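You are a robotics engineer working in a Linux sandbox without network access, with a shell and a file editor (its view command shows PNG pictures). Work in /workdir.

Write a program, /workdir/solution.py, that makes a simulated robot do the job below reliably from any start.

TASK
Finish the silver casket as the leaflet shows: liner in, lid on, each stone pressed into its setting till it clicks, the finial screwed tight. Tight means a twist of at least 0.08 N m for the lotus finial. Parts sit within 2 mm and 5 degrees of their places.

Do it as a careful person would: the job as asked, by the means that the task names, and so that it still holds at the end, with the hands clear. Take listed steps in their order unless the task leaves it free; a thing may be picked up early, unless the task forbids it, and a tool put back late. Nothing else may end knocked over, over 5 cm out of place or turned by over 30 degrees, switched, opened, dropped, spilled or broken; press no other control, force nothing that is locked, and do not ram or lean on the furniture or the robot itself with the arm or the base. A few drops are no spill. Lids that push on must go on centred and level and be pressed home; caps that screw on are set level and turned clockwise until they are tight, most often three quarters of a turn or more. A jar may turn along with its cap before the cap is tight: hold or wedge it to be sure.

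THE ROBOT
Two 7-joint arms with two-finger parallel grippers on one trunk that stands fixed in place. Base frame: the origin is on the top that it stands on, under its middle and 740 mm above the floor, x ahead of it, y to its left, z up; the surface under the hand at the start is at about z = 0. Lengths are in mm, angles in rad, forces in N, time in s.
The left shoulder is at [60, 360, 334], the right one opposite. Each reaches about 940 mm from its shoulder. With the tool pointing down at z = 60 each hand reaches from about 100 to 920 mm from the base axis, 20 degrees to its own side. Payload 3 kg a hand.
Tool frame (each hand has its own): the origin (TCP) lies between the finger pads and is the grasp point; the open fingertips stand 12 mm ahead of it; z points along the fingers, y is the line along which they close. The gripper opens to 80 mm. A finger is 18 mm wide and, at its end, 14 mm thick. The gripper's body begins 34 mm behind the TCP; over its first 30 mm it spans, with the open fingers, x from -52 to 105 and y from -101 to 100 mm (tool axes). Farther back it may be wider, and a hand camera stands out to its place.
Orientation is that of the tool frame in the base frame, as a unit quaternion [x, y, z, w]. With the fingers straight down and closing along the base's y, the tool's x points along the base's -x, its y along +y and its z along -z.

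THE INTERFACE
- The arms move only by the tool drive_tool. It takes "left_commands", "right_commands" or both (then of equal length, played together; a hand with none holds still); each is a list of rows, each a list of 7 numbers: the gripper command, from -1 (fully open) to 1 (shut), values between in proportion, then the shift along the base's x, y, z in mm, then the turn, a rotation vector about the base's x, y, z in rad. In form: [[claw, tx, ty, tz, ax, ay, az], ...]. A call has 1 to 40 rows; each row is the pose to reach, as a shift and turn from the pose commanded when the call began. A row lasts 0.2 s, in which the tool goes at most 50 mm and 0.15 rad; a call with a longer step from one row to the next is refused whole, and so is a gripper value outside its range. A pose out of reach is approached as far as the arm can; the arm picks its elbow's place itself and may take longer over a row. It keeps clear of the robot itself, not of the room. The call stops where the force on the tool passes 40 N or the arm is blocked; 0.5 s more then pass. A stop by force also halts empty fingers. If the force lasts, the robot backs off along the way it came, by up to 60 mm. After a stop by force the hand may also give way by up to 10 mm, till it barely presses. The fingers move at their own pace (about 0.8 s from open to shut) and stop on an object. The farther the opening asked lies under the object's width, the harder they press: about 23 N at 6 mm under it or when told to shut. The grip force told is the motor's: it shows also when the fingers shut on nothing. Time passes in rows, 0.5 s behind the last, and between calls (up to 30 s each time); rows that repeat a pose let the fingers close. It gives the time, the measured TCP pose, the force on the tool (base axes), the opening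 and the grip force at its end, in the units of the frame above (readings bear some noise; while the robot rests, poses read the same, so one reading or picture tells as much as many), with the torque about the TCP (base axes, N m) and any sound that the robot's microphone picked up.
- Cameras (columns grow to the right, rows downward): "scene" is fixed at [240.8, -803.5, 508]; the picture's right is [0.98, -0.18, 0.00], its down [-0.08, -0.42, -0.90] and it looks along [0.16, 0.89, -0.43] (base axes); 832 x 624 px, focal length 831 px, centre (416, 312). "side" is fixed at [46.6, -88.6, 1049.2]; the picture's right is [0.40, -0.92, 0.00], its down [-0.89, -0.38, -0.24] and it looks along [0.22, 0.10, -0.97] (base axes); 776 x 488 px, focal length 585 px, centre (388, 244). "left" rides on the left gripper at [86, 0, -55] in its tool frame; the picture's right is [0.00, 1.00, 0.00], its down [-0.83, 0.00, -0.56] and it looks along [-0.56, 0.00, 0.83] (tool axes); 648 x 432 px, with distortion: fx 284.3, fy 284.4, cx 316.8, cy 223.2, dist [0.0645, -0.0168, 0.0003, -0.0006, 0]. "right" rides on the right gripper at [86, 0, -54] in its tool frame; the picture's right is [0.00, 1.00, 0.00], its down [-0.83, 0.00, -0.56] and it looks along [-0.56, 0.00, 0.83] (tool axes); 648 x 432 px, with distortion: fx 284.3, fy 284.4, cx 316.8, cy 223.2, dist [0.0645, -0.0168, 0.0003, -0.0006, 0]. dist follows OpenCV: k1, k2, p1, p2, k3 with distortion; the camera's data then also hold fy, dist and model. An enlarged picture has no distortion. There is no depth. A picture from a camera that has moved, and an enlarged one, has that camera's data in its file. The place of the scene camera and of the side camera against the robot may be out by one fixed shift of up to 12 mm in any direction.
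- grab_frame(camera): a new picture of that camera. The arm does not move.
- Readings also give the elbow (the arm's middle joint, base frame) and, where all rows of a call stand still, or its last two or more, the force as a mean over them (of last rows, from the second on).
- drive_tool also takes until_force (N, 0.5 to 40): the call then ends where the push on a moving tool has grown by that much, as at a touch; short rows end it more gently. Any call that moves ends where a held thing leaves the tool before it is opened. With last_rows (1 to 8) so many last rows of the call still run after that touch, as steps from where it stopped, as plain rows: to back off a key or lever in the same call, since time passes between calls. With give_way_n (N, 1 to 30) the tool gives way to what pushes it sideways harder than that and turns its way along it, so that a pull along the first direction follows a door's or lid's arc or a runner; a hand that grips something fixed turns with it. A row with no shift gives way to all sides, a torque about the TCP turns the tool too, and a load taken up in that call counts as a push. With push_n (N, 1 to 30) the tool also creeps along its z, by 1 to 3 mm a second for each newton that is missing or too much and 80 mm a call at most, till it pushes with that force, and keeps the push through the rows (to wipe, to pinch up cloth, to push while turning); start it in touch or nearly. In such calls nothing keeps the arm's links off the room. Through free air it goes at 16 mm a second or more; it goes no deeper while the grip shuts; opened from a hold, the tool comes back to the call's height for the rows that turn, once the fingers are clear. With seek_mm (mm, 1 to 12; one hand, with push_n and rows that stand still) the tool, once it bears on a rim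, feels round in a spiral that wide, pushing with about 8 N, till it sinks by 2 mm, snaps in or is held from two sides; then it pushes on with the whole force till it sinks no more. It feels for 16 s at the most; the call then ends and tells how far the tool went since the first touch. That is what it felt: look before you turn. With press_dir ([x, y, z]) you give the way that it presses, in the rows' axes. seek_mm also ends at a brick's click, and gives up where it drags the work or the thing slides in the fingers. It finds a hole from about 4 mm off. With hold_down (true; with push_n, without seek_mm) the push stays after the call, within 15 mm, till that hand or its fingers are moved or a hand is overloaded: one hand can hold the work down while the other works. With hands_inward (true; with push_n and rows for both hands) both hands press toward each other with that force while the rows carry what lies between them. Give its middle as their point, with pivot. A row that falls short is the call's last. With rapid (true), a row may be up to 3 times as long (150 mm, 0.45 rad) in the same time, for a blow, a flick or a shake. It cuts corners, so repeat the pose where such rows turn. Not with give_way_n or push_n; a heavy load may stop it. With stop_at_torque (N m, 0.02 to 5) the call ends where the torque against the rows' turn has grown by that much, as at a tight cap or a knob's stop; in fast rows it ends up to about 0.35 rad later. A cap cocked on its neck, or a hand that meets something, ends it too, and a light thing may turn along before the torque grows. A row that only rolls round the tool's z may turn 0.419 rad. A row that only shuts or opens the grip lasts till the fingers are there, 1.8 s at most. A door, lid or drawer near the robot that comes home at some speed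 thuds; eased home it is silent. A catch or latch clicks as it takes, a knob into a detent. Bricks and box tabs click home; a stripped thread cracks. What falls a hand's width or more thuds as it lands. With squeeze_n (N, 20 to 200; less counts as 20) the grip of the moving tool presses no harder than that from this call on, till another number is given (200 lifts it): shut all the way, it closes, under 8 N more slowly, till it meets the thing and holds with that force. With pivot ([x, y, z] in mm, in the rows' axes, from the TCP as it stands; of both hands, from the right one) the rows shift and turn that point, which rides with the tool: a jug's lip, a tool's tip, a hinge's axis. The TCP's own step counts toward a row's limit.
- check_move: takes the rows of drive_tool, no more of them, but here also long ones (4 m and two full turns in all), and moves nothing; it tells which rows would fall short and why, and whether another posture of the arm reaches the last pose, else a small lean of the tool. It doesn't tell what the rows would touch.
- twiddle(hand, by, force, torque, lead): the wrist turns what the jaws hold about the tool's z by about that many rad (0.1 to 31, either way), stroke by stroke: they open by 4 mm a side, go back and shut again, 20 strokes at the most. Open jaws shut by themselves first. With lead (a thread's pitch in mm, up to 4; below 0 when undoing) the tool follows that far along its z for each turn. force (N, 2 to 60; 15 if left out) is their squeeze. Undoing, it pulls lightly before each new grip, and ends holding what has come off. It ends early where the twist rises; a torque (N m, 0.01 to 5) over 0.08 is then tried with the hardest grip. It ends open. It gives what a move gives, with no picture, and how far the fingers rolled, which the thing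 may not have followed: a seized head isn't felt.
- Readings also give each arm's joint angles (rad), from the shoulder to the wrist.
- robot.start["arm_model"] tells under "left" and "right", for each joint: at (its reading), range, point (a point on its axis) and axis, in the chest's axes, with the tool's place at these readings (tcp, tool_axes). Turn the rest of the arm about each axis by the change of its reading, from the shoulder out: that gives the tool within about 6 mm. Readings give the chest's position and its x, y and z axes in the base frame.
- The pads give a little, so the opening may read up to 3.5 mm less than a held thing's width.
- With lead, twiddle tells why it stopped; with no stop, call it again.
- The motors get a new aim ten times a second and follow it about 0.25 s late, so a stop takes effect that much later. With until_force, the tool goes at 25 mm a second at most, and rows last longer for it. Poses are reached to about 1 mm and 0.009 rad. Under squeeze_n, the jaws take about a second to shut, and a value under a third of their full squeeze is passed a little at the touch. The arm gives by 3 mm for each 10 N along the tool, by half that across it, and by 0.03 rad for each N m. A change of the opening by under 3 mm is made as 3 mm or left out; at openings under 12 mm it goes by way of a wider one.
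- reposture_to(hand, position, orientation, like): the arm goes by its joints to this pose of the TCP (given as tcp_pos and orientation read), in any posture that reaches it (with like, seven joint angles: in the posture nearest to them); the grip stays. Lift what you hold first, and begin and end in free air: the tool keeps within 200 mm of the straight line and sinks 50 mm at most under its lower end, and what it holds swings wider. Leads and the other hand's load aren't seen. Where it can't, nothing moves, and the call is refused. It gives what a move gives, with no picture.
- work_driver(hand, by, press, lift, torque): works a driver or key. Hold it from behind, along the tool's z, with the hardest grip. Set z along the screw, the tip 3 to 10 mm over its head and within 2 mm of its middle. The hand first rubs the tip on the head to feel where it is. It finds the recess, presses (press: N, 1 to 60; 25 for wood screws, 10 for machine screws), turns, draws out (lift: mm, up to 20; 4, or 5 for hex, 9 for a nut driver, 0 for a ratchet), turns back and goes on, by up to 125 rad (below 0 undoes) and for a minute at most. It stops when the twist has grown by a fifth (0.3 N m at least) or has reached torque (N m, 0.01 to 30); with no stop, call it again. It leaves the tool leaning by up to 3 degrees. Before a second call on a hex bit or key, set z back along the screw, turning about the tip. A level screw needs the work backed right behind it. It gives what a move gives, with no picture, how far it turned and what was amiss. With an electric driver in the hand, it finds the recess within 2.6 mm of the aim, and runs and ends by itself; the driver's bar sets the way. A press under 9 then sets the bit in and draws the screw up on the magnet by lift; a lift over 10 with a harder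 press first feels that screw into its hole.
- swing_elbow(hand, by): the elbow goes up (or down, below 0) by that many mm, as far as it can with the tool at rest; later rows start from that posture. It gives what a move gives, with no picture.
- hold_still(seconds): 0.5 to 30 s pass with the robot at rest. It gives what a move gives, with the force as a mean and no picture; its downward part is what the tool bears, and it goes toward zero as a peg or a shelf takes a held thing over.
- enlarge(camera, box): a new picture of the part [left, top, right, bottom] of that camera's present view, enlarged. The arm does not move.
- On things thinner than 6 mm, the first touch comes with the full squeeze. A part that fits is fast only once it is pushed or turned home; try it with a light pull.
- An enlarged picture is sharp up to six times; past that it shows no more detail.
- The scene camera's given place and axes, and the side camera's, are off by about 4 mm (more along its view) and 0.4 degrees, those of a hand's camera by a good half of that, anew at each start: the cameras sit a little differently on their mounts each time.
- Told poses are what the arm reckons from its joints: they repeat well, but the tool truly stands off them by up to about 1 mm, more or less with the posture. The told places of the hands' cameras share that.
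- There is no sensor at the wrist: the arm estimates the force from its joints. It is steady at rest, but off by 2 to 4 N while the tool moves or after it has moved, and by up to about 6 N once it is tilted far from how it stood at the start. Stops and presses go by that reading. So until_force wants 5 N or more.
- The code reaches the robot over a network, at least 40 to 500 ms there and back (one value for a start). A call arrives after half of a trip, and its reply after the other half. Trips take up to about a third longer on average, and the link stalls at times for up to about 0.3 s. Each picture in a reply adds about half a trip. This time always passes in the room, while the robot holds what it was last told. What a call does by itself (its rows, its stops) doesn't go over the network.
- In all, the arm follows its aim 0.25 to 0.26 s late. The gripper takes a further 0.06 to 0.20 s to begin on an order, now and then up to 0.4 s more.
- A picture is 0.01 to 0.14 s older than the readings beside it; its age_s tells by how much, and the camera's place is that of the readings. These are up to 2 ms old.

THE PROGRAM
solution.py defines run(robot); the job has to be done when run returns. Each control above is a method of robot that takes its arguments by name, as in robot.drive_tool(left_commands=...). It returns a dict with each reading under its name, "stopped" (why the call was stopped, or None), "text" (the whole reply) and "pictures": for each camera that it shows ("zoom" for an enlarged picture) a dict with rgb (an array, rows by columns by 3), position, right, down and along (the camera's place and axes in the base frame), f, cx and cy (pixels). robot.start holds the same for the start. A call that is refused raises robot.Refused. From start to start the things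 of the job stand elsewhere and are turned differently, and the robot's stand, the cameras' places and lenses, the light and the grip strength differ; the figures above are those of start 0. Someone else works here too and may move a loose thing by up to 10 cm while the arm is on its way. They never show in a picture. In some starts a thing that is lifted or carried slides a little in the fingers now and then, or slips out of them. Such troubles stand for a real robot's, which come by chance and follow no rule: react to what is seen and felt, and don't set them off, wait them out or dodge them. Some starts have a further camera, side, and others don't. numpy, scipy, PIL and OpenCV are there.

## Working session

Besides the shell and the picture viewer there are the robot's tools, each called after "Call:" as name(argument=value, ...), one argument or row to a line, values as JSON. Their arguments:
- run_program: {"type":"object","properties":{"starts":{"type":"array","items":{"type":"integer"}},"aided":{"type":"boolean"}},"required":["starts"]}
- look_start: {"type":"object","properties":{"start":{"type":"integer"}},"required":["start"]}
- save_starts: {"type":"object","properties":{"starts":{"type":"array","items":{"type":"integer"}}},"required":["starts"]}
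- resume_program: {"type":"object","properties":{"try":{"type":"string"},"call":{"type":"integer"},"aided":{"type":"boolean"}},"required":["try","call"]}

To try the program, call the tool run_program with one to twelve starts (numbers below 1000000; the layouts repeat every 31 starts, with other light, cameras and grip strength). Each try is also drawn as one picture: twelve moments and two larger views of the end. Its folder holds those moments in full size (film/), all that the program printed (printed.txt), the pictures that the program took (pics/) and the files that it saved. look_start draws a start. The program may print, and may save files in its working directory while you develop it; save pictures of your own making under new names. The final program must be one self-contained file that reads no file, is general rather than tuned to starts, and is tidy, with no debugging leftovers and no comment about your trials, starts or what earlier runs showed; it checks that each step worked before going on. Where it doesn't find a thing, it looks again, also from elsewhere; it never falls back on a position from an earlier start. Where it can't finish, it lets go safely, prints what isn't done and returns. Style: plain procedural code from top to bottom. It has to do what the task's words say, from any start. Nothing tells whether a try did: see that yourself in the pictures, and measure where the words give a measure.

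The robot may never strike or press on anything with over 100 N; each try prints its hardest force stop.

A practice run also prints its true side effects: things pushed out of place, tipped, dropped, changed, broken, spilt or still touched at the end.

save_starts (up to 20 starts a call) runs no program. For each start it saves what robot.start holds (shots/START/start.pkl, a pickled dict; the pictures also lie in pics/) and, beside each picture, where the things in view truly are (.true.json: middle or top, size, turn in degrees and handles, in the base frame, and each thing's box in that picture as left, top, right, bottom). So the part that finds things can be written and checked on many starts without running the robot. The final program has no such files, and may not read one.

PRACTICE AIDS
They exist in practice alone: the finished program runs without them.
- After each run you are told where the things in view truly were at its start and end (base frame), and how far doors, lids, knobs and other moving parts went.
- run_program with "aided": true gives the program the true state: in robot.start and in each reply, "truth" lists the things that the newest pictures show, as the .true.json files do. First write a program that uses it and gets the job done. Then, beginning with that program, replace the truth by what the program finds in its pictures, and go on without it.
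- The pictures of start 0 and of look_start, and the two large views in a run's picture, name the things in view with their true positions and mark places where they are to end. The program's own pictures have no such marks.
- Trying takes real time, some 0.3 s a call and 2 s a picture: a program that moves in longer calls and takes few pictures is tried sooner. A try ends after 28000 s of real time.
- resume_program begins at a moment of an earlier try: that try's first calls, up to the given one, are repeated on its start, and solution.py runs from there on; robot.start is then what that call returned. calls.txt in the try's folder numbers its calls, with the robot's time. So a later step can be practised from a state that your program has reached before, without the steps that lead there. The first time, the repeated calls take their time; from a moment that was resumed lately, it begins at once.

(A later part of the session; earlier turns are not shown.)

```bash
cd /workdir; cat dev/src/50_survey.py dev/src/55_measure.py
```

```text
# ---------------------------------------------------------------- surveying the bench

def from_above(view, z):
    """A view's log colours on the map's squares at the height z, less the bench's own colour,
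    and where the view shows them."""
    pixels = project(view, np.dstack([MAP_X, MAP_Y, np.full(MAP_X.shape, z)]))
    colours, shown = sample(view["log"], pixels), sample(view["free"], pixels) > 0
    middle = shown & (MAP_X > 40) & (MAP_X < 420) & (np.abs(MAP_Y) < 390)
    return colours - np.median(colours[middle if middle.sum() > 500 else shown], 0), shown


def consensus(maps, shown, share=0.5):
    """On each square, the value that this share of the views that show it stay under."""
    ordered = np.sort(np.where(shown, maps, np.inf), 0)
    place = np.maximum(np.sum(shown, 0) - 1, 0) * share
    pair = [np.take_along_axis(ordered, index.astype(int)[None], 0)[0] for index in (np.floor(place), np.ceil(place))]
    return np.where(np.any(shown, 0), (pair[0] + pair[1]) / 2, 0).astype(np.float32)


def edge_field(views, z):
    """The edges that the views agree on at the height z, their directions as doubled angles."""
    field, weight = 0, 0.5
    for view in views:
        colours, shown = from_above(view, z)
        gx, gy = cv2.Sobel(colours, -1, 0, 1) / 8, cv2.Sobel(colours, -1, 1, 0) / 8
        doubled = ((gx + 1j * gy) ** 2).mean(2)
        shown = cv2.erode(shown.astype(np.uint8), disc(2))
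        field, weight = field + shown * doubled / (np.abs(doubled) + 0.04 ** 2), weight + shown
    return field / weight


def outline_scores(field, edges, yaws):
    """For each square the best match of the edges with the field, and the yaw that gives it."""
    reach = int(np.abs(edges[:, 0, :2]).max() * 1.5 / CELL) + 2
    field = [cv2.GaussianBlur(part.astype(np.float32), (0, 0), 0.6) for part in (field.real, field.imag)]
    best, best_yaws = np.full(MAP_X.shape, -np.inf, np.float32), 0 * MAP_X
    for yaw in yaws:
        points, along = (edges[..., :2] @ [1, 1j] * np.exp(1j * np.radians(yaw))).T
        kernel = np.zeros((2 * reach + 1,) * 2, np.complex64)
        np.add.at(kernel, (np.rint(points.real / CELL).astype(int) + reach,
                           np.rint(points.imag / CELL).astype(int) + reach), -along ** 2 / len(edges))
        scores = cv2.filter2D(field[0], -1, kernel.real.copy()) + cv2.filter2D(field[1], -1, kernel.imag.copy())
        best_yaws[scores > best] = yaw
        best = np.maximum(best, scores)
    return best, best_yaws


def peaks(scores, count, spacing, least):
    """The squares with the highest scores, at least spacing apart."""
    scores, found = scores.copy(), []
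    while len(found) < count and scores.max() > least:
        at = np.unravel_index(scores.argmax(), scores.shape)
        found.append(at)
        scores[np.hypot(MAP_X - MAP_X[at], MAP_Y - MAP_Y[at]) < spacing] = -np.inf
    return found


def covered(part, margin):
    mask = np.any([footprint(apply(part["pose"], solid)) for solid in SOLIDS[part["kind"]]], 0)
    return cv2.dilate(mask.astype(np.uint8), disc(margin)) > 0


def blurred(image, sigma):
    return cv2.GaussianBlur(image.astype(np.float32), (0, 0), sigma / CELL)


def standing_out(image, size):
    """How far each patch of that size exceeds its surroundings."""
    return blurred(image, size / 4) - blurred(image, size * 1.2)


def leaflet_heights(bright):
    """The slopes of the leaflets, whose front edges show as long steps from dark to bright."""
    step = cv2.filter2D(bright, -1, np.float32([[-0.2]] * 5 + [[0.2]] * 5)).clip(-0.3, 0.3)
    scores, yaws = outline_scores(step + 0j, line((0, -210, 0), (0, 210, 0)), np.arange(-15, 16, 1.5))
    heights = 1.75 * (MAP_X - 600)
    for at in peaks(scores * (MAP_X > 350) * (MAP_X < 560), 3, 380, 0.08):
        offset = (MAP_X - MAP_X[at] + 1j * (MAP_Y - MAP_Y[at])) * np.exp(-1j * np.radians(yaws[at]))
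        heights = np.maximum(heights, 1.75 * (offset.real + 3) - 5 * np.maximum(np.abs(offset.imag) - 225, 0))
    return heights.clip(0, 272) + 900 * (MAP_X > 690)


def other_work(yellow, casket):
    """The heights of the neighbours' work to both sides, and of their wooden rests near by."""
    rests = (blurred(yellow, 3) - blurred(yellow, 70) > 0.14).astype(np.uint8)
    rests = cv2.morphologyEx(cv2.morphologyEx(rests, cv2.MORPH_CLOSE, disc(8)), cv2.MORPH_OPEN, disc(16))
    away = np.abs(MAP_Y - casket[1, 3])
    rests = (16 * rests + 27 * cv2.erode(rests, disc(10))) * (away > 300)       # what they bear stands back from the rim
    return np.max([rests, np.clip(1.4 * (away - 450), 0, 210),
                   np.clip(1.75 * (MAP_X - 490), 0, 272) * (away > 400)], 0)


def doubts(kind):
    """A weight for each square that is low where a close look did not find a thing of that kind."""
    weights = np.ones(MAP_X.shape)
    for x, y, _ in (place for other, place in state["missing"] if other == kind):
        weights[np.hypot(MAP_X - x, MAP_Y - y) < 14] *= 0.6
    return weights


def find_boxes(views, kinds, allowed, blue):
    """Finds the large things of these kinds by their outlines, each where no other lies."""
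    found = []
    for kind in kinds:
        scores, yaws = outline_scores(edge_field(views, EDGES[kind][0, 0, 2]), EDGES[kind], range(0, 180, 3))
        scores *= allowed & (blue == (kind == "liner"))
        for at in peaks(scores * doubts(kind), 1, 60, 0.18):
            found.append(dict(kind=kind, score=scores[at], pose=shift(MAP_X[at], MAP_Y[at]) @ turn(z=yaws[at])))
            allowed = allowed & ~covered(found[-1], 30)
    return found


def find_finial(views, allowed, floor):
    """Finds the finial by its outline, and by its standing out from its surroundings in all views."""
    flank = np.array([[z - 16, radius, 0] for radius, z in FINIAL_PROFILE])
    outline = [line(p * [1, side, 1], q * [1, side, 1], 2) for p, q in zip(flank, flank[1:]) for side in (1, -1)]
    outline = np.vstack(outline + [line((-16, -9, 0), (-16, 9, 0), 2)])
    scores, yaws = outline_scores(edge_field(views, floor + 12), outline, range(0, 360, 10))
    contrasts, seen = [], []
    for colours, shown in (from_above(view, floor + 14) for view in views):
        grey = np.uint8(np.clip(128 + 60 * colours.mean(2), 0, 255))
        contrasts.append(blurred(np.minimum(cv2.absdiff(grey, cv2.medianBlur(grey, 25)) / 60, 0.4), 5))
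        seen.append(cv2.erode(shown.astype(np.uint8), disc(10)) > 0)
    contrast = consensus(contrasts, seen, 0.3)
    room = distance_within(cv2.morphologyEx(allowed.astype(np.uint8), cv2.MORPH_CLOSE, disc(14)))
    scores = (scores + contrast - blurred(contrast, 25)) * allowed * np.minimum(room / 30, 1) * doubts("finial")
    return [dict(kind="finial", score=scores[at],
                 pose=shift(MAP_X[at], MAP_Y[at], floor[at] + 10.3) @ turn(z=yaws[at]) @ shift(x=-16) @ turn(y=90))
            for at in peaks(scores * np.where(floor < 10, 1, 0.5), 1, 25, 0.12)]


def find_small(views, allowed, floor):
    """Finds the stones by their colours, and the finial where there is no such colour."""
    colours, shown = map(np.array, zip(*[from_above(view, floor + 6) for view in views]))
    found, colourless = [], allowed
    for kind, hue in HUES.items():
        tint = consensus(colours @ np.float32(hue), shown, 0.62)
        scores = standing_out(tint, 12) * allowed * doubts(kind)
        colourless = colourless & (standing_out(tint, 16) < 0.12)
        for at in peaks(scores, 5, 18 if kind == "turquoise" else 11, 0.2):
            found.append(dict(kind=kind, score=scores[at], pose=shift(MAP_X[at], MAP_Y[at], floor[at])))
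    return found + find_finial(views, colourless, floor)


def read_bench(views, done):
    """Maps the bench from the views and lists the things of the job, with those that are done."""
    colours, shown = map(np.array, zip(*[from_above(view, 6) for view in views]))
    blue = blurred(consensus(colours @ np.float32(HUES["amethyst"]), shown), 15) > 0.25
    leaflets = leaflet_heights(consensus(colours.mean(3), shown))
    allowed = (MAP_X > -45) & shown.any(0) & (robot_heights() < 30) & (leaflets < 12)
    parts = sorted(done, key=lambda part: part["pose"][2, 3]) or find_boxes(views, ["casket"], allowed & (MAP_X < 500), blue)
    if not parts:
        return []
    parts[0]["set"] = True
    others = other_work(consensus(colours @ np.float32([0.5, 0.5, -1]), shown), parts[0]["pose"])
    state["ground"] = np.max([leaflets, others, robot_heights()], 0).astype(np.float32)
    allowed &= others < 30
    missing = [kind for kind in ("liner", "board", "lid") if kind not in [part["kind"] for part in parts]]
    parts = parts + find_boxes(views, missing, allowed & ~covered(parts[0], 30), blue)
    floor = 0 * MAP_X
    for part in parts:
        if part["kind"] in ("board", "casket") or part["kind"] == "lid" and part.get("set"):
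            base = apply(part["pose"], SOLIDS[part["kind"]][0])
            floor[footprint(base)] = base[:, 2].max()
            allowed |= footprint(base)
        else:
            allowed &= ~covered(part, 2)
    return parts + find_small(views, allowed, floor)


VIEWPOINTS = (      # where the right and the left hand's cameras look down from
    ([(370, -330), (370, -90), (200, -190)], [(200, 190), (370, 150), (370, 400), (250, 620)]),
    ([(300, -420), (300, -150), (150, -90), (400, 20)], [(150, 90), (300, 250), (330, 520), (150, 640)]))


def survey():
    """Looks over the whole bench, from other places than the last time, and lists the loose parts anew."""
    views = []
    for hand, spots in zip(("right", "left"), VIEWPOINTS[state["surveys"] % 2]):
        for x, y in spots:
            targets = [shift(x, y, 370) @ downward(yaw, 33) @ shift(-86, 0, 54) for yaw in range(0, 360, 30)]
            if travel_to_any(targets, hands=[hand]):
                state["opening"][hand] = 8
                nudge(hand, (0, 0, 0), rest=2)
                views.append(wide_view(hand))
    state["surveys"] += 1
    found = read_bench(views, [part for part in state["parts"] if part.get("set")]) if views else []
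    state["parts"] = []
    for part in sorted(found, key=lambda part: (not part.get("set"), -part["score"])):
        if len(parts_of(part["kind"])) < len(SETTINGS.get(part["kind"], "1")):
            state["parts"].append(part)
    trace("survey", [(p["kind"][:3], round(float(p["score"]), 2), *np.round(middle(p)[:2]).astype(int).tolist()) for p in state["parts"] if not p.get("set")])  #D
    map_obstacles()


def parts_of(kind):
    return [part for part in state["parts"] if part["kind"] == kind]


# ---------------------------------------------------------------- measuring parts closely

# The ways that a stone may lie (upright, upside down, on its side, leaning on something):
# the tilts to try, how far the tilt may vary, and how rare that is in the open and by a step.
RESTS = (((0,), 0.1, 0, 0), ((180,), 1.5, 4, 4), ((90,), 2, 3, 3), ((20, 45, 70), 7, 12, 3), ((115, 140, 160), 7, 14, 6))


def corners(part, T=None):
    return apply(part["pose"] if T is None else T, np.vstack(SOLIDS[part["kind"]]))


def middle(part):
    return apply(part["pose"], (0, 0, np.vstack(SOLIDS[part["kind"]])[:, 2].max() / 2))


def floors_near(point):
    """The heights of the level faces that a small part at that point may rest on, and whether
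    one of them ends there."""
    floors, step = [0.0, 8.0], False        # the bench and the sorting board
    for part in state["parts"]:
        if part["kind"] in ("board", "casket", "lid"):
            *size, z = SOLIDS[part["kind"]][0].max(0)
            inside = min(size - np.abs(apply(inverse(part["pose"]), point)[:2]))
            floors += [part["pose"][2, 3] + z] * int(inside > -14)
            step |= abs(inside) < 14
    return np.array(floors), step


def stone_outline(view, kind, centre):
    """How far a stone's patch of colour reaches in each direction of a view, and in which
    directions its end is in plain sight. None if no such patch lies near the centre."""
    tint = view["log"] @ np.float32(HUES[kind])
    tint -= np.median(tint)
    scale = magnification(view, centre)
    _, labels, stats, middles = cv2.connectedComponentsWithStats(np.uint8(tint > (0.35 if kind == "amethyst" else 0.5)))
    areas, gaps = stats[:, 4] / scale ** 2, np.linalg.norm(middles - project(view, centre), axis=1) / scale
    gaps[(areas < 30) | (areas > 520)] = np.inf
    if gaps.min() > 22:
        return None
    patch = labels == gaps.argmin()
    patch = (cv2.dilate(patch.astype(np.uint8), np.ones((7, 7))) > 0) & (tint > np.median(tint[patch]) / 2)
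    patch = cv2.morphologyEx(patch.astype(np.uint8), cv2.MORPH_OPEN, np.ones((3, 3)))
    points = np.argwhere(patch)[:, ::-1]
    reach = points @ COMPASS.T
    ends = points[reach.argmax(0)]
    plain = cv2.erode(view["free"], np.ones((5, 5)))[ends[:, 1], ends[:, 0]]
    return dict(view=view, reach=reach.max(0) + 0.3, plain=plain / scale)


def outline_gaps(outline, points):
    """By how many mm the hull of the points passes the outline in each direction."""
    return ((project(outline["view"], points) @ COMPASS.T).max(-2) - outline["reach"]) * outline["plain"]


def fit_outlines(kind, outlines, start, spread, floors):
    """Fits a stone's pose to its patches of colour, which may lack the walls that mirror the bench."""
    def gaps(x, pull):
        points = apply(varied(start, x), CORNERS[kind])
        seen = np.concatenate([outline_gaps(outline, points) for outline in outlines])
        afloat = np.abs(points[:, 2].min() - floors).min()
        return np.r_[np.arcsinh(seen / 0.25) * np.where(seen > 0, 0.3, 0.6), pull * np.tanh(afloat / 4), x / spread]

    x = np.zeros(6)
    for pull in (0, 25):
        x = least_squares(gaps, x, x_scale=np.array(spread, float), max_nfev=20, args=(pull,)).x
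    return varied(start, x)


def stone_edges(kind, view, T):
    """The outline that a stone shows to a view, and the creases of its wall and base."""
    eye = apply(inverse(T), view["camera"][:3, 3])
    rings = CORNERS[kind].reshape(6, -1, 3)
    onward = np.roll(rings, -1, 1)
    facing = (np.cross(onward[:-1] - rings[:-1], rings[1:] - rings[:-1]) * (eye - rings[:-1])).sum(2) > 0
    ends = np.ones(rings.shape[1], bool)
    under, over = np.vstack([ends & (eye[2] < 0), facing]), np.vstack([facing, ends & (eye[2] > rings[-1, 0, 2])])
    level = (under != over) | under & over & np.isin(range(6), (0, 1, 3 if kind == "turquoise" else 2))[:, None]
    upright = facing != np.roll(facing, 1, 1)
    pairs = zip(np.vstack([rings[level], rings[:-1][upright]]), np.vstack([onward[level], rings[1:][upright]]))
    return np.vstack([line(p, q, 1.0) for p, q in pairs])


def fit_stone(kind, views, T, spread):
    """Fits a stone's pose to its edges, each view being free to stand off a little. Gives the pose
    and how surely each of its edge points is in the pictures."""
    T = search_edges(views, lambda view, start: stone_edges(kind, view, start), T, spread)
    for reaches in ((0.8, 0.5), (0.6, 0.4, 0.3)):
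        edges = [stone_edges(kind, view, T) for view in views]

        def model(x):
            return [(view, placed(shift(*view["camera"][:3, :2] @ slack) @ varied(T, x), own))
                    for view, own, slack in zip(views, edges, x[6:].reshape(-1, 2))]

        x, _ = fit_edges(model, spread + [0.3, 0.3] * len(views), reaches)
        T, seen = varied(T, x), model(x)
    return T, np.concatenate([crispness(*pair) for pair in seen])


def locate_stone(part, views):
    """A loose stone's pose, whichever way it lies; None if it is not there."""
    kind, guess = part["kind"], middle(part)
    dump("stone", kind, views, part["pose"], None)  #D
    outlines = [outline for outline in (stone_outline(view, kind, guess) for view in views) if outline]
    if len(outlines) < min(len(views), 2):
        return None
    views = [outline["view"] for outline in outlines]
    centres = [2 * (o["reach"] @ COMPASS) / len(COMPASS) for o in outlines]
    centre = least_squares(lambda p: np.r_[np.ravel([project(o["view"], p) - c for o, c in zip(outlines, centres)]),
                                           p[2] - guess[2]], guess).x
    rolls = {"turquoise": (0, 45, 90, 135), "amethyst": (0, 45), "garnet": (0,)}[kind]
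    floors, step = floors_near(centre)
    fits = []
    for tilts, loose, *rarity in RESTS:
        tries = [shift(*centre) @ turn(z=yaw) @ turn(y=tilt) @ turn(z=roll) @ shift(z=-4.5)
                 for tilt in tilts for roll in rolls for yaw in range(0, 360, 15)]
        misfit = 0
        for outline in outlines:
            gaps = outline_gaps(outline, np.array([apply(T, CORNERS[kind]) for T in tries]))
            misfit = misfit + ((gaps - gaps @ COMPASS @ COMPASS.T * 2 / len(COMPASS)) ** 2).sum(1)
        rough = fit_outlines(kind, outlines, tries[misfit.argmin()], [4, 4, 4, 3 * loose, 3 * loose, 30], floors)
        T, sureness = fit_stone(kind, views, rough, [0.7, 0.7, 0.5, loose, loose, 4])
        afloat = np.clip(min(corners(part, T)[:, 2].min() - floors, key=abs), -4, 4)
        score = (sureness - 0.65).sum() / len(views) - 1.4 * afloat ** 2 - rarity[int(step)]
        fits.append((score, sureness.mean(), above(T, -afloat / 2 * (abs(afloat) < 4))))
    _, quality, T = max(fits, key=lambda fit: fit[0])
    state["last fits"] = fits  #D
    trace("stone", kind, show(T), [(round(lean(f[2])), round(f[0]), round(float(f[1]), 2)) for f in fits])  #D
    return T if quality > 0.45 else None


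def finial_edges(view, T):
    """The outline that the finial, collar and bud, shows to a view."""
    pieces = [CORNERS["finial"][keep] for keep in (CORNERS["finial"][:, 2] <= 9, CORNERS["finial"][:, 2] >= 9)]
    pixels = [project(view, apply(T, piece)).astype(np.float32) for piece in pieces]
    edges = []
    for piece, own, other in zip(pieces, pixels, pixels[::-1]):
        hull = piece[cv2.convexHull(own, returnPoints=False)[:, 0]]
        outline = np.vstack([line(p, q, 1.2) for p, q in zip(hull, np.roll(hull, -1, 0))])
        inside = [cv2.pointPolygonTest(cv2.convexHull(other), tuple(p), True) for p in project(view, apply(T, outline[:, 0]))]
        edges.append(outline[np.array(inside) < -1])
    return np.vstack(edges)


def visible_edges(kind, view, T):
    if kind == "finial":
        return finial_edges(view, T)
    skirt = SKIRTS.get(kind, EDGES[kind][:0])
    outward = ((apply(inverse(T), view["camera"][:3, 3]) - skirt[:, 0]) * np.cross(skirt[:, 1], (0, 0, 1))).sum(1)
    return np.vstack([EDGES[kind], skirt[outward > 12]])


def fit_shape(kind, views, start, spread):
    """Fits the pose of a part that is known by its edges. Gives the pose and the fit's quality."""
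    def shape(view, T):
        return visible_edges(kind, view, T)

    dump("shape", kind, views, start, spread)  #D
    start = search_edges(views, shape, start, spread)
    for reaches in ((0.8,), (0.8,), (0.6, 0.4)):
        start = slide_edges(views, shape, start, 0.35)[1]       # a fit may have caught the edge next to the right one
        edges = [shape(view, start) for view in views]
        x, quality = fit_edges(lambda x: [(v, placed(varied(start, x), e)) for v, e in zip(views, edges)],
                               np.maximum(spread, 0.3), reaches)
        start = varied(start, x)
    return start, quality


def best_shape(kind, views, tries, enough):
    """The best of the fits from several starts and spreads; stops at one that is good enough."""
    fits = []
    for start, spread in tries:
        fits.append(fit_shape(kind, views, start, spread))
        if fits[-1][1] > enough:
            break
    T, quality = max(fits, key=lambda fit: fit[1])
    trace("shape", kind, show(T), [round(float(f[1]), 2) for f in fits])  #D
    return T, quality


def locate_finial(part, views):
    """The loose finial's pose, lying or standing; None if it is not there."""
    x, y, z = middle(part)
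    dump("loc", "finial", views, part["pose"], None)  #D
    floors = floors_near((x, y, z))[0]
    floor = floors[np.abs(z - (17 if lean(part["pose"]) < 45 else 10.3) - floors).argmin()]
    starts = [shift(x, y, floor + 10.3) @ turn(z=yaw) @ shift(x=-17) @ turn(y=90) for yaw in range(0, 360, 12)]
    found = sorted((slide_edges(views, finial_edges, T, 0.9) for T in starts + [shift(x, y, floor)]), key=lambda f: -f[0])
    T, quality = best_shape("finial", views, [(T, [0.8, 0.8, 0.8, 0.2, 0.2, 4]) for _, T in found[:8]], 0.7)
    trace("   finial scores", [round(float(f[0]), 2) for f in found[:6]])  #D
    return T if quality > 0.55 and np.linalg.norm(apply(T, (0, 0, 17)) - (x, y, z)) < 25 else None


def locate_box(part, views):
    """The pose of the casket, the liner or the lid; None if it is not there."""
    kind, guess = part["kind"], part["pose"]
    floors = np.array({"casket": [0], "liner": [0, 8, 16], "lid": [0, 8, 46]}[kind])
    level = shift(*guess[:2, 3], floors[np.abs(floors - guess[2, 3]).argmin()]) @ turn(z=heading(guess))
    T, quality = best_shape(kind, views, [(level, [k, k, 0.1, 0.05, 0.05, 0.7 * k]) for k in (3, 6, 1.5)], 0.75)
    if quality > 0.55 and abs(T[2, 3] - level[2, 3]) < 2.6 and lean(T) < 1.5:
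        return T
    if part.get("set"):
        return None
    T, quality = best_shape(kind, views, [(guess, [k] * 6) for k in (2, 4, 7)], 0.75)
    return T if quality > 0.55 else None


def locate(part, views):
    """Measures a part anew. False if it is not where it was."""
    T = (locate_stone if part["kind"] in STONES else locate_finial if part["kind"] == "finial" else locate_box)(part, views)
    if T is not None:
        part["pose"] = T
        check(part)  #D
    return T is not None


def view_of(hand, part):
    """A close view of a part."""
    points = apply(part["pose"], EDGES["casket"][:, 0]) if part["kind"] == "casket" else corners(part)
    return close_view(hand, points, 12 if part["kind"] in CORNERS else 8)


def past_load(view):
    """The view without what lies behind the held part."""
    hidden = np.zeros_like(view["free"])
    if state["held"]:
        outline = project(view, apply(view["tool"], corners(*state["held"][1:])))
        cv2.fillConvexPoly(hidden, cv2.convexHull(outline.astype(np.int32)), 1)
    return dict(view, free=view["free"] * (1 - cv2.dilate(hidden, np.ones((9, 9)))))
```

```bash
cd /workdir; cat dev/src/60_plan.py dev/src/70_handle.py
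```

```text
# ---------------------------------------------------------------- planning grips

ROUND = ("lid", "garnet", "finial")         # gripped on a round part, from any side
# Where a part is gripped: the height of that point on its axis, how far ahead of the TCP the
# point is best held, and how far at the most.
GRIPS = {"liner": (22, 0, 8), "lid": (19, 7, 10), "finial": (16, 6.5, 10), **dict.fromkeys(STONES, (3.15, 6, 12.2))}
HOVER = {"liner": 90, "lid": 70, **dict.fromkeys(CORNERS, 45)}     # a part is measured from that high over its grip
TILTS = (0, 10, 20, 30, 40, 48, 55, -10, -20, -27, -33)


def width_along(part, axis):
    """The part's width where it is gripped, along an axis of the base frame."""
    if part["kind"] in CORNERS:
        return np.ptp(corners(part) @ axis)
    return {"liner": 6.0, "lid": 16.0}[part["kind"]]


def closing_yaws(part, step):
    """The tool's headings for gripping a part, each with how far the pads then are from square."""
    kind, R = part["kind"], part["pose"][:3, :3]
    if kind in ROUND:
        level = R[:, 2] if abs(R[2, 2]) < 0.97 else np.array([1, 0, 0])
    else:
        level = R[:, np.abs(R[2, :2]).argmin()]
    for yaw in np.degrees(np.arctan2(level[1], level[0])) + np.arange(0, 360, step):
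        across = np.abs(turn(z=yaw)[:3, 1] @ R)
        square = np.hypot(*across[:2]) if kind in ROUND else across[0] if kind == "liner" else across[:2].max()
        yield yaw, np.degrees(np.arccos(min(square, 1)))


def pad_place(kind, slopes):
    """Where on the pads (across, ahead) to hold a part so that at each tilt the fingertips keep a gap
    to the floor, which lies so far under the gripped point, and the hand's body stays off it."""
    across = np.arange(-6, 6.1, 1)
    ahead = np.full(len(across), GRIPS[kind][1], float)
    for tilt, floor, gap in slopes:
        down = -downward(0, tilt)[2, :3]
        depth = max(FINGERTIP * down[2] + 8.4 * abs(down[0]) + gap, (HAND_BODY @ down).max() + min(gap + 1.5, 2.8))
        ahead = np.maximum(ahead, (depth - across * down[0] - floor) / down[2])
    best = (ahead + 0.25 * np.abs(across) + 9 * (ahead >= GRIPS[kind][2])).argmin()
    return across[best], ahead[best]


def resting_lean(kind, leaning):
    """The lean at which a part comes to rest when it is let go at this lean."""
    if kind == "finial":
        return 0 if leaning < 17 else 90
    return 0 if leaning < 38 else 90 if leaning < 103 else 180


def rested(part, T, floor):
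    """The pose in which a part comes to rest on a floor when it is let go at T."""
    centre, axis = middle(dict(part, pose=T)), unit(np.cross((0, 0, 1), T[:3, 2]))
    T = shift(*centre) @ turn(*axis * (resting_lean(part["kind"], lean(T)) - lean(T))) @ shift(*-centre) @ T
    return above(T, floor - corners(part, T)[:, 2].min())


def grips(part, yaw_step, tilts=TILTS, gaps=(2.7, 1.3, 3.8)):
    """The ways to grip a part: the tool's pose, its opening, the tilt to let go at, a cost, and
    whether the part sits square enough in it to go straight to its place. A gap is the fingertips' height
    over a small part's floor."""
    kind, T = part["kind"], part["pose"]
    point = apply(T, (0, 0, GRIPS[kind][0]))
    solid, upright = corners(part), lean(T) < 8
    for yaw, skew in closing_yaws(part, yaw_step):
        axis = turn(z=yaw)[:3, 1]
        if kind == "liner" and skew > 16:
            continue
        lengthwise = kind != "turquoise" or abs(axis @ T[:3, 1]) > 0.7
        opening = width_along(part, axis) + (10 if kind in CORNERS else 20)
        for tilt in tilts:
            for after in TILTS if tilts is TILTS and not upright else [tilt]:
                spin = turn(*axis * (after - tilt))[:3, :3]
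                leaning = np.degrees(np.arccos(np.clip(spin[2] @ T[:3, 2], -1, 1)))
                rest = resting_lean(kind, leaning)
                if after != tilt and rest >= max(resting_lean(kind, lean(T)), 1):
                    continue
                for gap in gaps if kind in CORNERS else (0,):
                    spot = point + (0, 0, max(gap - 2.7, 0))        # a shallow grip takes the part higher up
                    floors = [((spot - solid) @ up).max() if gap else 14 if kind == "liner" else 5 for up in ((0, 0, 1), spin[2])]
                    across, ahead = pad_place(kind, [(tilt, floors[0], gap), (after, floors[1], -2)])     # it may drop a little
                    final = upright and skew < 3 and lengthwise and gap in (0, 2.7)
                    cost = skew / 12 + (abs(tilt) + abs(after)) / 60 + 0.4 * (tilt < -25) + 0.4 * (after < -25) + max(gap - 3.3, 0)
                    if upright:
                        cost += 0.3 * (gap == 1.3)
                    else:
                        cost += rest / 10 + max(leaning - rest - 8, 0) / 10 + 2 * (not lengthwise) + 0.6 * max(ahead - 9, 0)
                    if ahead < GRIPS[kind][2]:
                        yield dict(tool=shift(*spot) @ downward(yaw, tilt) @ shift(-across, 0, -ahead),
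                                   opening=opening, after=after, final=final, cost=cost)


def off_centre(part, options):
    """The grips shifted aside, so that one closing finger sweeps the part over the level floor to the other."""
    floor = corners(part)[:, 2].min()
    for grip in options:
        for share in (0, 0.5, -0.5, 1, -1):
            offset = share * (82 - max(grip["opening"], 20)) / 2
            T = grip["tool"] @ shift(y=offset)
            if abs(state["heights"][2][cells(T[:3, 3])] - floor) < 3:
                yield dict(grip, tool=T, opening=min(grip["opening"] + 2 * abs(offset), 80), final=False,
                           cost=grip["cost"] + 2 * abs(share))


def symmetries(kind):
    return range(0, 360, {"garnet": 15, "finial": 15, "amethyst": 90}.get(kind, 180))


def reachable(hand, tools, costs, height):
    """The tool poses that the hand reaches from that height over them, easiest first: the cost,
    the number of the pose and the posture at that height."""
    usable = np.flatnonzero(np.isfinite(costs))
    if not len(usable):
        return []
    targets = np.array(tools)[usable]
    q, effort = postures(hand, shift(z=height) @ targets)
    lower_q, reached = solve_joints(hand, targets, q, 10, relax=0.03)
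    effort[~reached | (arm_clearance(hand, lower_q) < 0)] = np.inf
    return sorted([(costs[i] + effort[k], i, q[k]) for k, i in enumerate(usable) if np.isfinite(effort[k])], key=lambda o: o[0])


def placings(hand, part, hold, job):
    """The ways to put a part, held like that, in its place, easiest first: the cost, the tool's
    pose, and the posture and height from which the tool comes down."""
    tools = [seat(job) @ shift(z=job["proud"]) @ turn(z=by) @ inverse(hold) for by in symmetries(part["kind"])]
    opening = width_along(part, (part["pose"] @ inverse(hold))[:3, 1]) + 5
    costs = body_crowding(tools) + (finger_crowding(tools, opening) if part["kind"] in STONES else 0)
    ways = []
    for height in (HOVER[part["kind"]], CEILING - tools[0][2, 3]):
        ways = [(cost, tools[i], q, height) for cost, i, q in reachable(hand, tools, costs, height)] or ways
        if ways and ways[0][2][5] > 0:
            break
    return ways


def seat(job):
    return job["host"]["pose"] @ shift(*job["at"])


def easiest_placing(part, job):
    """The least that it costs to put a part in its place, the hand that does it so, and the tool's
    tilt: none, but for a stone whose setting lies close under a shoulder."""
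    seated = dict(part, pose=seat(job))
    map_obstacles(without=part)
    for tilt in (0, -10, -20) if part["kind"] in STONES else (0,):
        holds = [inverse(grip["tool"]) @ seat(job) for grip in grips(seated, 45, [tilt]) if grip["final"]][:4]
        ways = [(way[0], hand, tilt) for hand in HANDS for hold in holds for way in placings(hand, seated, hold, job)]
        if ways:
            return min(ways)
    raise Stuck(f"neither hand reaches the {part['kind']}'s place")


def ranked(part, job, options, settled, loyalty):
    """The best few of the grips, each with the hand and the posture for it. Loyalty is the cost of
    turning the settled hand from where it is."""
    options = [dict(option, final=option["final"] and option["after"] == job["tilt"]) for option in options]
    sunk = np.clip(state["heights"][2][cells(middle(part))] - corners(part)[:, 2].min(), 0, 1.2)
    tools = shift(z=sunk) @ np.array([option["tool"] for option in options])    # a part rests on its floor
    openings = np.array([np.ceil(option["opening"] / 2) * 2 for option in options])
    detour = 4 + 1.5 * job["detours"]           # the cost of putting the part down on the way
    costs = np.array([option["cost"] + detour * (not option["final"]) for option in options]) + body_crowding(tools)
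    costs[clearance(shift(z=HOVER[part["kind"]] / 2) @ tools, HAND_BODY, 2) < 0] = np.inf
    for opening in set(openings[np.isfinite(costs)]):
        same = np.isfinite(costs) & (openings == opening)
        costs[same] += finger_crowding(tools[same], opening, shutting=True)
    found = []
    for hand in HANDS:
        extra = 0.7 * state["parked"][hand] + np.zeros(len(options))
        if settled:
            extra += [loyalty * (min(apart(tool(hand), T)[1] / 12, 1) if hand == settled else 2) for T in tools]
        order = np.argsort(costs + extra)
        ways = []
        for batch in (order[:60], order[60:240], order[240:1200:4]):
            if not ways or ways[0][0] > (costs + extra)[batch].min(initial=np.inf) + 2:
                ways += reachable(hand, tools, np.where(np.isin(np.arange(len(order)), batch), costs + extra, np.inf), HOVER[part["kind"]])
                ways.sort(key=lambda way: way[0])
        for cost, i, q in ways[:14]:
            if any(plan["cost"] < cost for plan in found):
                break
            plan = dict(options[i], hand=hand, q=q)
            if plan["final"]:
                ends = placings(hand, part, inverse(plan["tool"]) @ part["pose"], job)
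                effort = (ends[0][0] - job["ease"]) / 2 if ends else np.inf
                plan["final"] = effort < detour
                cost += min(effort, detour)
            found.append(dict(plan, cost=cost))
    return sorted(found, key=lambda plan: plan["cost"])


def best_plan(part, job, settled=None, loyalty=0):
    """The best way to take up a part; None if there is none."""
    map_obstacles(without=part)
    options = list(grips(part, 15))
    found = ranked(part, job, options, settled, loyalty)
    if not found or found[0]["cost"] > min(option["cost"] for option in options) + 15:
        found += ranked(part, job, options[:1] + list(off_centre(part, grips(part, 7.5))), settled, loyalty)
    if not found:
        found = ranked(part, job, options[:1] + list(off_centre(part, grips(part, 4, np.arange(-37, 57, 1.5), (1.3, 3.8, 5.6)))), settled, loyalty)
    return min(found, key=lambda plan: plan["cost"], default=None)


def free_spots(hand, part, job):
    """Open, level places on the bench where this hand can leave a part for the hand that sets it."""
    heights = state["heights"][2]
    room = np.maximum(distance_within((heights < 1) & (MAP_X > 0)), distance_within(np.abs(heights - 8) < 1) - 30)
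    room -= 18 if part["kind"] in CORNERS else 44
    scores = np.minimum(room, 32) / 8 + np.minimum(distance_within(heights < 35), 115) / 40
    scores -= np.hypot(MAP_X - seat(job)[0, 3], MAP_Y - seat(job)[1, 3]) / 400
    for arm in (hand, job["setter"]):
        scores -= np.maximum(np.abs(np.hypot(MAP_X - 60, MAP_Y - 360 * SIDE[arm]) - 540) - 150, 0) / 30
    scores[room < 3] = -np.inf
    return [(MAP_X[at], MAP_Y[at], float(heights[at]), -scores[at]) for at in peaks(scores, 10, 55, -20)]


def ways_down(job, tilt):
    """The tool poses and postures for leaving the held part on a free spot, the tool at that tilt;
    first those after which the part is easiest to take up again."""
    hand, part, hold = state["held"]
    map_obstacles(without=part)
    tools, costs, floors = [], [], []
    for x, y, z, cost in free_spots(hand, part, job):
        for T in (downward(yaw, tilt) for yaw in range(0, 360, 20)):
            centre = middle(dict(part, pose=T @ hold))
            lowest = min(apply(T, points)[:, 2].min() - gap
                         for points, gap in ((corners(part, hold), 0), (finger_points(0), 0.6), (HAND_BODY, 2.6)))
            tools.append(shift(x - centre[0], y - centre[1], z - lowest) @ T)
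            outward = unit(np.array([x - 60, y - 360 * SIDE[hand]]))
            costs.append(cost + 2 * abs((T @ hold)[:2, 2] @ outward + 0.3))     # a lying part's top to the side
            floors.append(z)
    if not tools:
        return []
    costs = (costs + body_crowding(tools) + finger_crowding(tools, float(reading(hand, "width")) + 12)
             + crowding(tools, corners(part, hold), ((4, -1, np.inf), (16, -1, 1))))
    found = []
    for cost, i, q in reachable(hand, tools, costs, 25):
        if len(found) == 20 or len(found) > 3 and min(way[0] for way in found) < cost / 2 + 1.5:
            break
        if not any(np.less(apart(tools[i], way[1]), (30, 50)).all() for way in found):
            part["pose"] = rested(part, tools[i] @ hold, floors[i])
            plan = best_plan(part, job)
            found.append((cost / 2 + (plan["cost"] if plan else 50), tools[i], q))
    trace("ways down", [(round(float(way[0]), 1), *way[1][:2, 3].round().astype(int).tolist()) for way in sorted(found, key=lambda way: way[0])[:4]], len(found))  #D
    return [way[1:] for way in sorted(found, key=lambda way: way[0])]


# ---------------------------------------------------------------- taking up and putting down

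def foreseen(hand, T):
    """The view that a hand's camera will have when the tool is at T, without a picture."""
    view = dict(state["lens"][hand], tool=T, camera=T @ state["mount"][hand], opening=state["opening"][hand])
    return past_load(dict(view, free=unobstructed(view)))


def in_sight(view, points):
    """The share of the points that a view has in plain sight."""
    return sample(view["free"], project(view, points)[:, None]).mean()


def slant(view, part):
    """How far from the vertical a view looks at a part; None if it does not have the whole part in plain sight."""
    ray = np.linspace(middle(part), view["camera"][:3, 3], 30)[2:]
    if in_sight(view, middle(part) + 1.3 * (corners(part) - middle(part))) == 1 and (ray[:, 2] > state["heights"][2][cells(ray)]).all():
        return np.degrees(np.arccos(unit(ray[-1] - ray[0])[2]))
    return None


def side_steps(hand, part):
    """Tool poses a step from the present one that show a part from other directions: for a large
    part the fullest view, for a small one the steepest and the flattest view that can be had."""
    hover = tool(hand)
    axes = np.array([unit(np.cross(hover[:3, 1], (0, 0, -1))), hover[:3, 1], (0, 0, 1)])
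    steps = [step for step in lattice(range(-90, 91, 30), (0, -70, 70), (0, 30)) if step[:2].any()]
    views = [foreseen(hand, shift(*step @ axes) @ hover) for step in steps]
    if part["kind"] in CORNERS:
        slants = [slant(view, part) for view in views]
        faults = [[np.inf if angle is None else abs(angle - best) for angle in slants] for best in (5, 62)]
    else:
        rim = apply(part["pose"], EDGES[part["kind"]][:, 0])
        faults = [[-40 * in_sight(view, rim) + np.linalg.norm(step - (-70, 0, 0)) / 6 for view, step in zip(views, steps)]]
    places = []
    for costs in faults + np.linalg.norm(steps, axis=1) / 10:
        tools = (views[i]["tool"] for i in np.argsort(costs)[:20] if np.isfinite(costs[i]))
        places.append(next((T for T in tools if way_is_clear(hand, T)), None))
    return [T for T in places if T is not None]


def look_from_above(hand, part):
    """Measures the part under the hand, from there and from a step or two aside."""
    hover, views = tool(hand), []
    for place in side_steps(hand, part) + [hover]:
        if views and place is not hover:
            move(hand, hover, stride=25)
        move(hand, place, stride=25, rest=2)
        views.append(past_load(view_of(hand, part)))
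    return locate(part, views)


def inspect(part):
    """Measures a part from wherever a hand can look down on it. False if it is not there."""
    targets = [shift(*middle(part)) @ shift(z=height) @ downward(yaw, tilt)
               for yaw in range(0, 360, 30) for tilt in (0, 30) for height in (70, 120)]
    map_obstacles()
    hand = travel_to_any(targets, costs=[T[2, 3] / 40 for T in targets])
    if hand:
        map_obstacles(without=part if part["kind"] in CORNERS else None)
        set_opening(hand, 60)
    return bool(hand) and look_from_above(hand, part)


def approach(part, job):
    """Brings a hand over a part and measures it there. Gives the plan for taking it up, or None
    if the part is not there or out of the hands' reach."""
    hand, height, looks = None, HOVER[part["kind"]], 0
    for _ in range(14):
        plan = best_plan(part, job, hand, looks ** 2)
        trace("plan", part["kind"], middle(part), plan and (plan["hand"][0], round(float(plan["cost"]), 1), plan["final"], round(heading(plan["tool"]) + 180), round(np.degrees(np.arcsin(plan["tool"][2, 0]))), plan["after"], round(plan["opening"])))  #D
        if plan is None and looks:
            break
        if plan is None:
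            there = inspect(part)
        else:
            gap, angle = apart(tool(plan["hand"]), above(plan["tool"], height))
            if plan["hand"] == hand and gap < 12 and angle < 10:
                return plan
            hand = plan["hand"] if travel(plan["hand"], plan["tool"], plan["q"], height) else None
            if hand is None:
                continue
            set_opening(hand, max(plan["opening"], 40))
            there = look_from_above(hand, part)
        if not there:
            state["missing"].append((part["kind"], middle(part)))
            survey()
            return None
        looks += 1
    part["score"] = 0       # others of its kind come first
    return None


def squared(part, T):
    """A part's pose once the fingers of the tool at T have turned it square to their pads."""
    if part["kind"] in ROUND or lean(part["pose"]) > 8:
        return part["pose"]
    return part["pose"] @ turn(z=(heading(T) - heading(part["pose"]) + 45) % 90 - 45)


def take_up(hand, part, target, opening):
    """Grips a part from above and lifts it. False if something is in the fingers' way or the grip fails."""
    height = tool(hand)[2, 3] - target[2, 3]
    state["opening"][hand] = opening
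    settle(hand, above(target, height), within=1.0)
    if not (lower(hand, height - 6) or lower(hand, 5, stride=1.2)):
        settle(hand, target, within=0.5, until_force=9)
        set_opening(hand, 0)
        trace("gripped", part["kind"], "width", reading(hand, "width"), "off", difference(target, tool(hand))[0])  #D
        hold = inverse(tool(hand)) @ squared(part, tool(hand))
        hold[1, 3] -= apply(hold, (0, 0, GRIPS[part["kind"]][0]))[1]
        if holds(hand, part):
            nudge(hand, (0, 0, 12), stride=3, rest=2)
            if holds(hand, part):
                state["held"] = (hand, part, hold)
            else:
                trace("grip lost", reading(hand, "width"))  #D
                lower(hand, 12, stride=1.5, force=6)
        if not state["held"]:
            set_opening(hand, opening)
    else: trace("blocked", difference(target, tool(hand))[0])  #D
    nudge(hand, (0, 0, target[2, 3] + 45 - tool(hand)[2, 3]), stride=12)
    return bool(state["held"])


def let_go(by):
    """Opens the holding hand a little and draws it straight up."""
    hand, part, hold = state["held"]
    part["pose"], state["held"] = tool(hand) @ hold, None
    set_opening(hand, reading(hand, "width") + by)
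    nudge(hand, (0, 0, 24), stride=6)


def put_down(job, tilt):
    """Sets the held part down on a free spot, the tool at that tilt or as near it as can be."""
    hand, part, _ = state["held"]
    for share in (1, 0.85, 0.6, 0):
        for target, q in ways_down(job, tilt * share)[:5]:
            if travel(hand, target, q, 25):
                if not lower(hand, tool(hand)[2, 3] - target[2, 3] - 5, force=8):
                    lower(hand, 5.4, stride=1, force=6)
                let_go(by=12)
                part["pose"] = rested(part, part["pose"], state["heights"][2][cells(middle(part))])
                trace("put down", show(part["pose"]), "tilt", tilt * share)  #D
                return
    raise Stuck(f"there is no room to put the {part['kind']} down")
```

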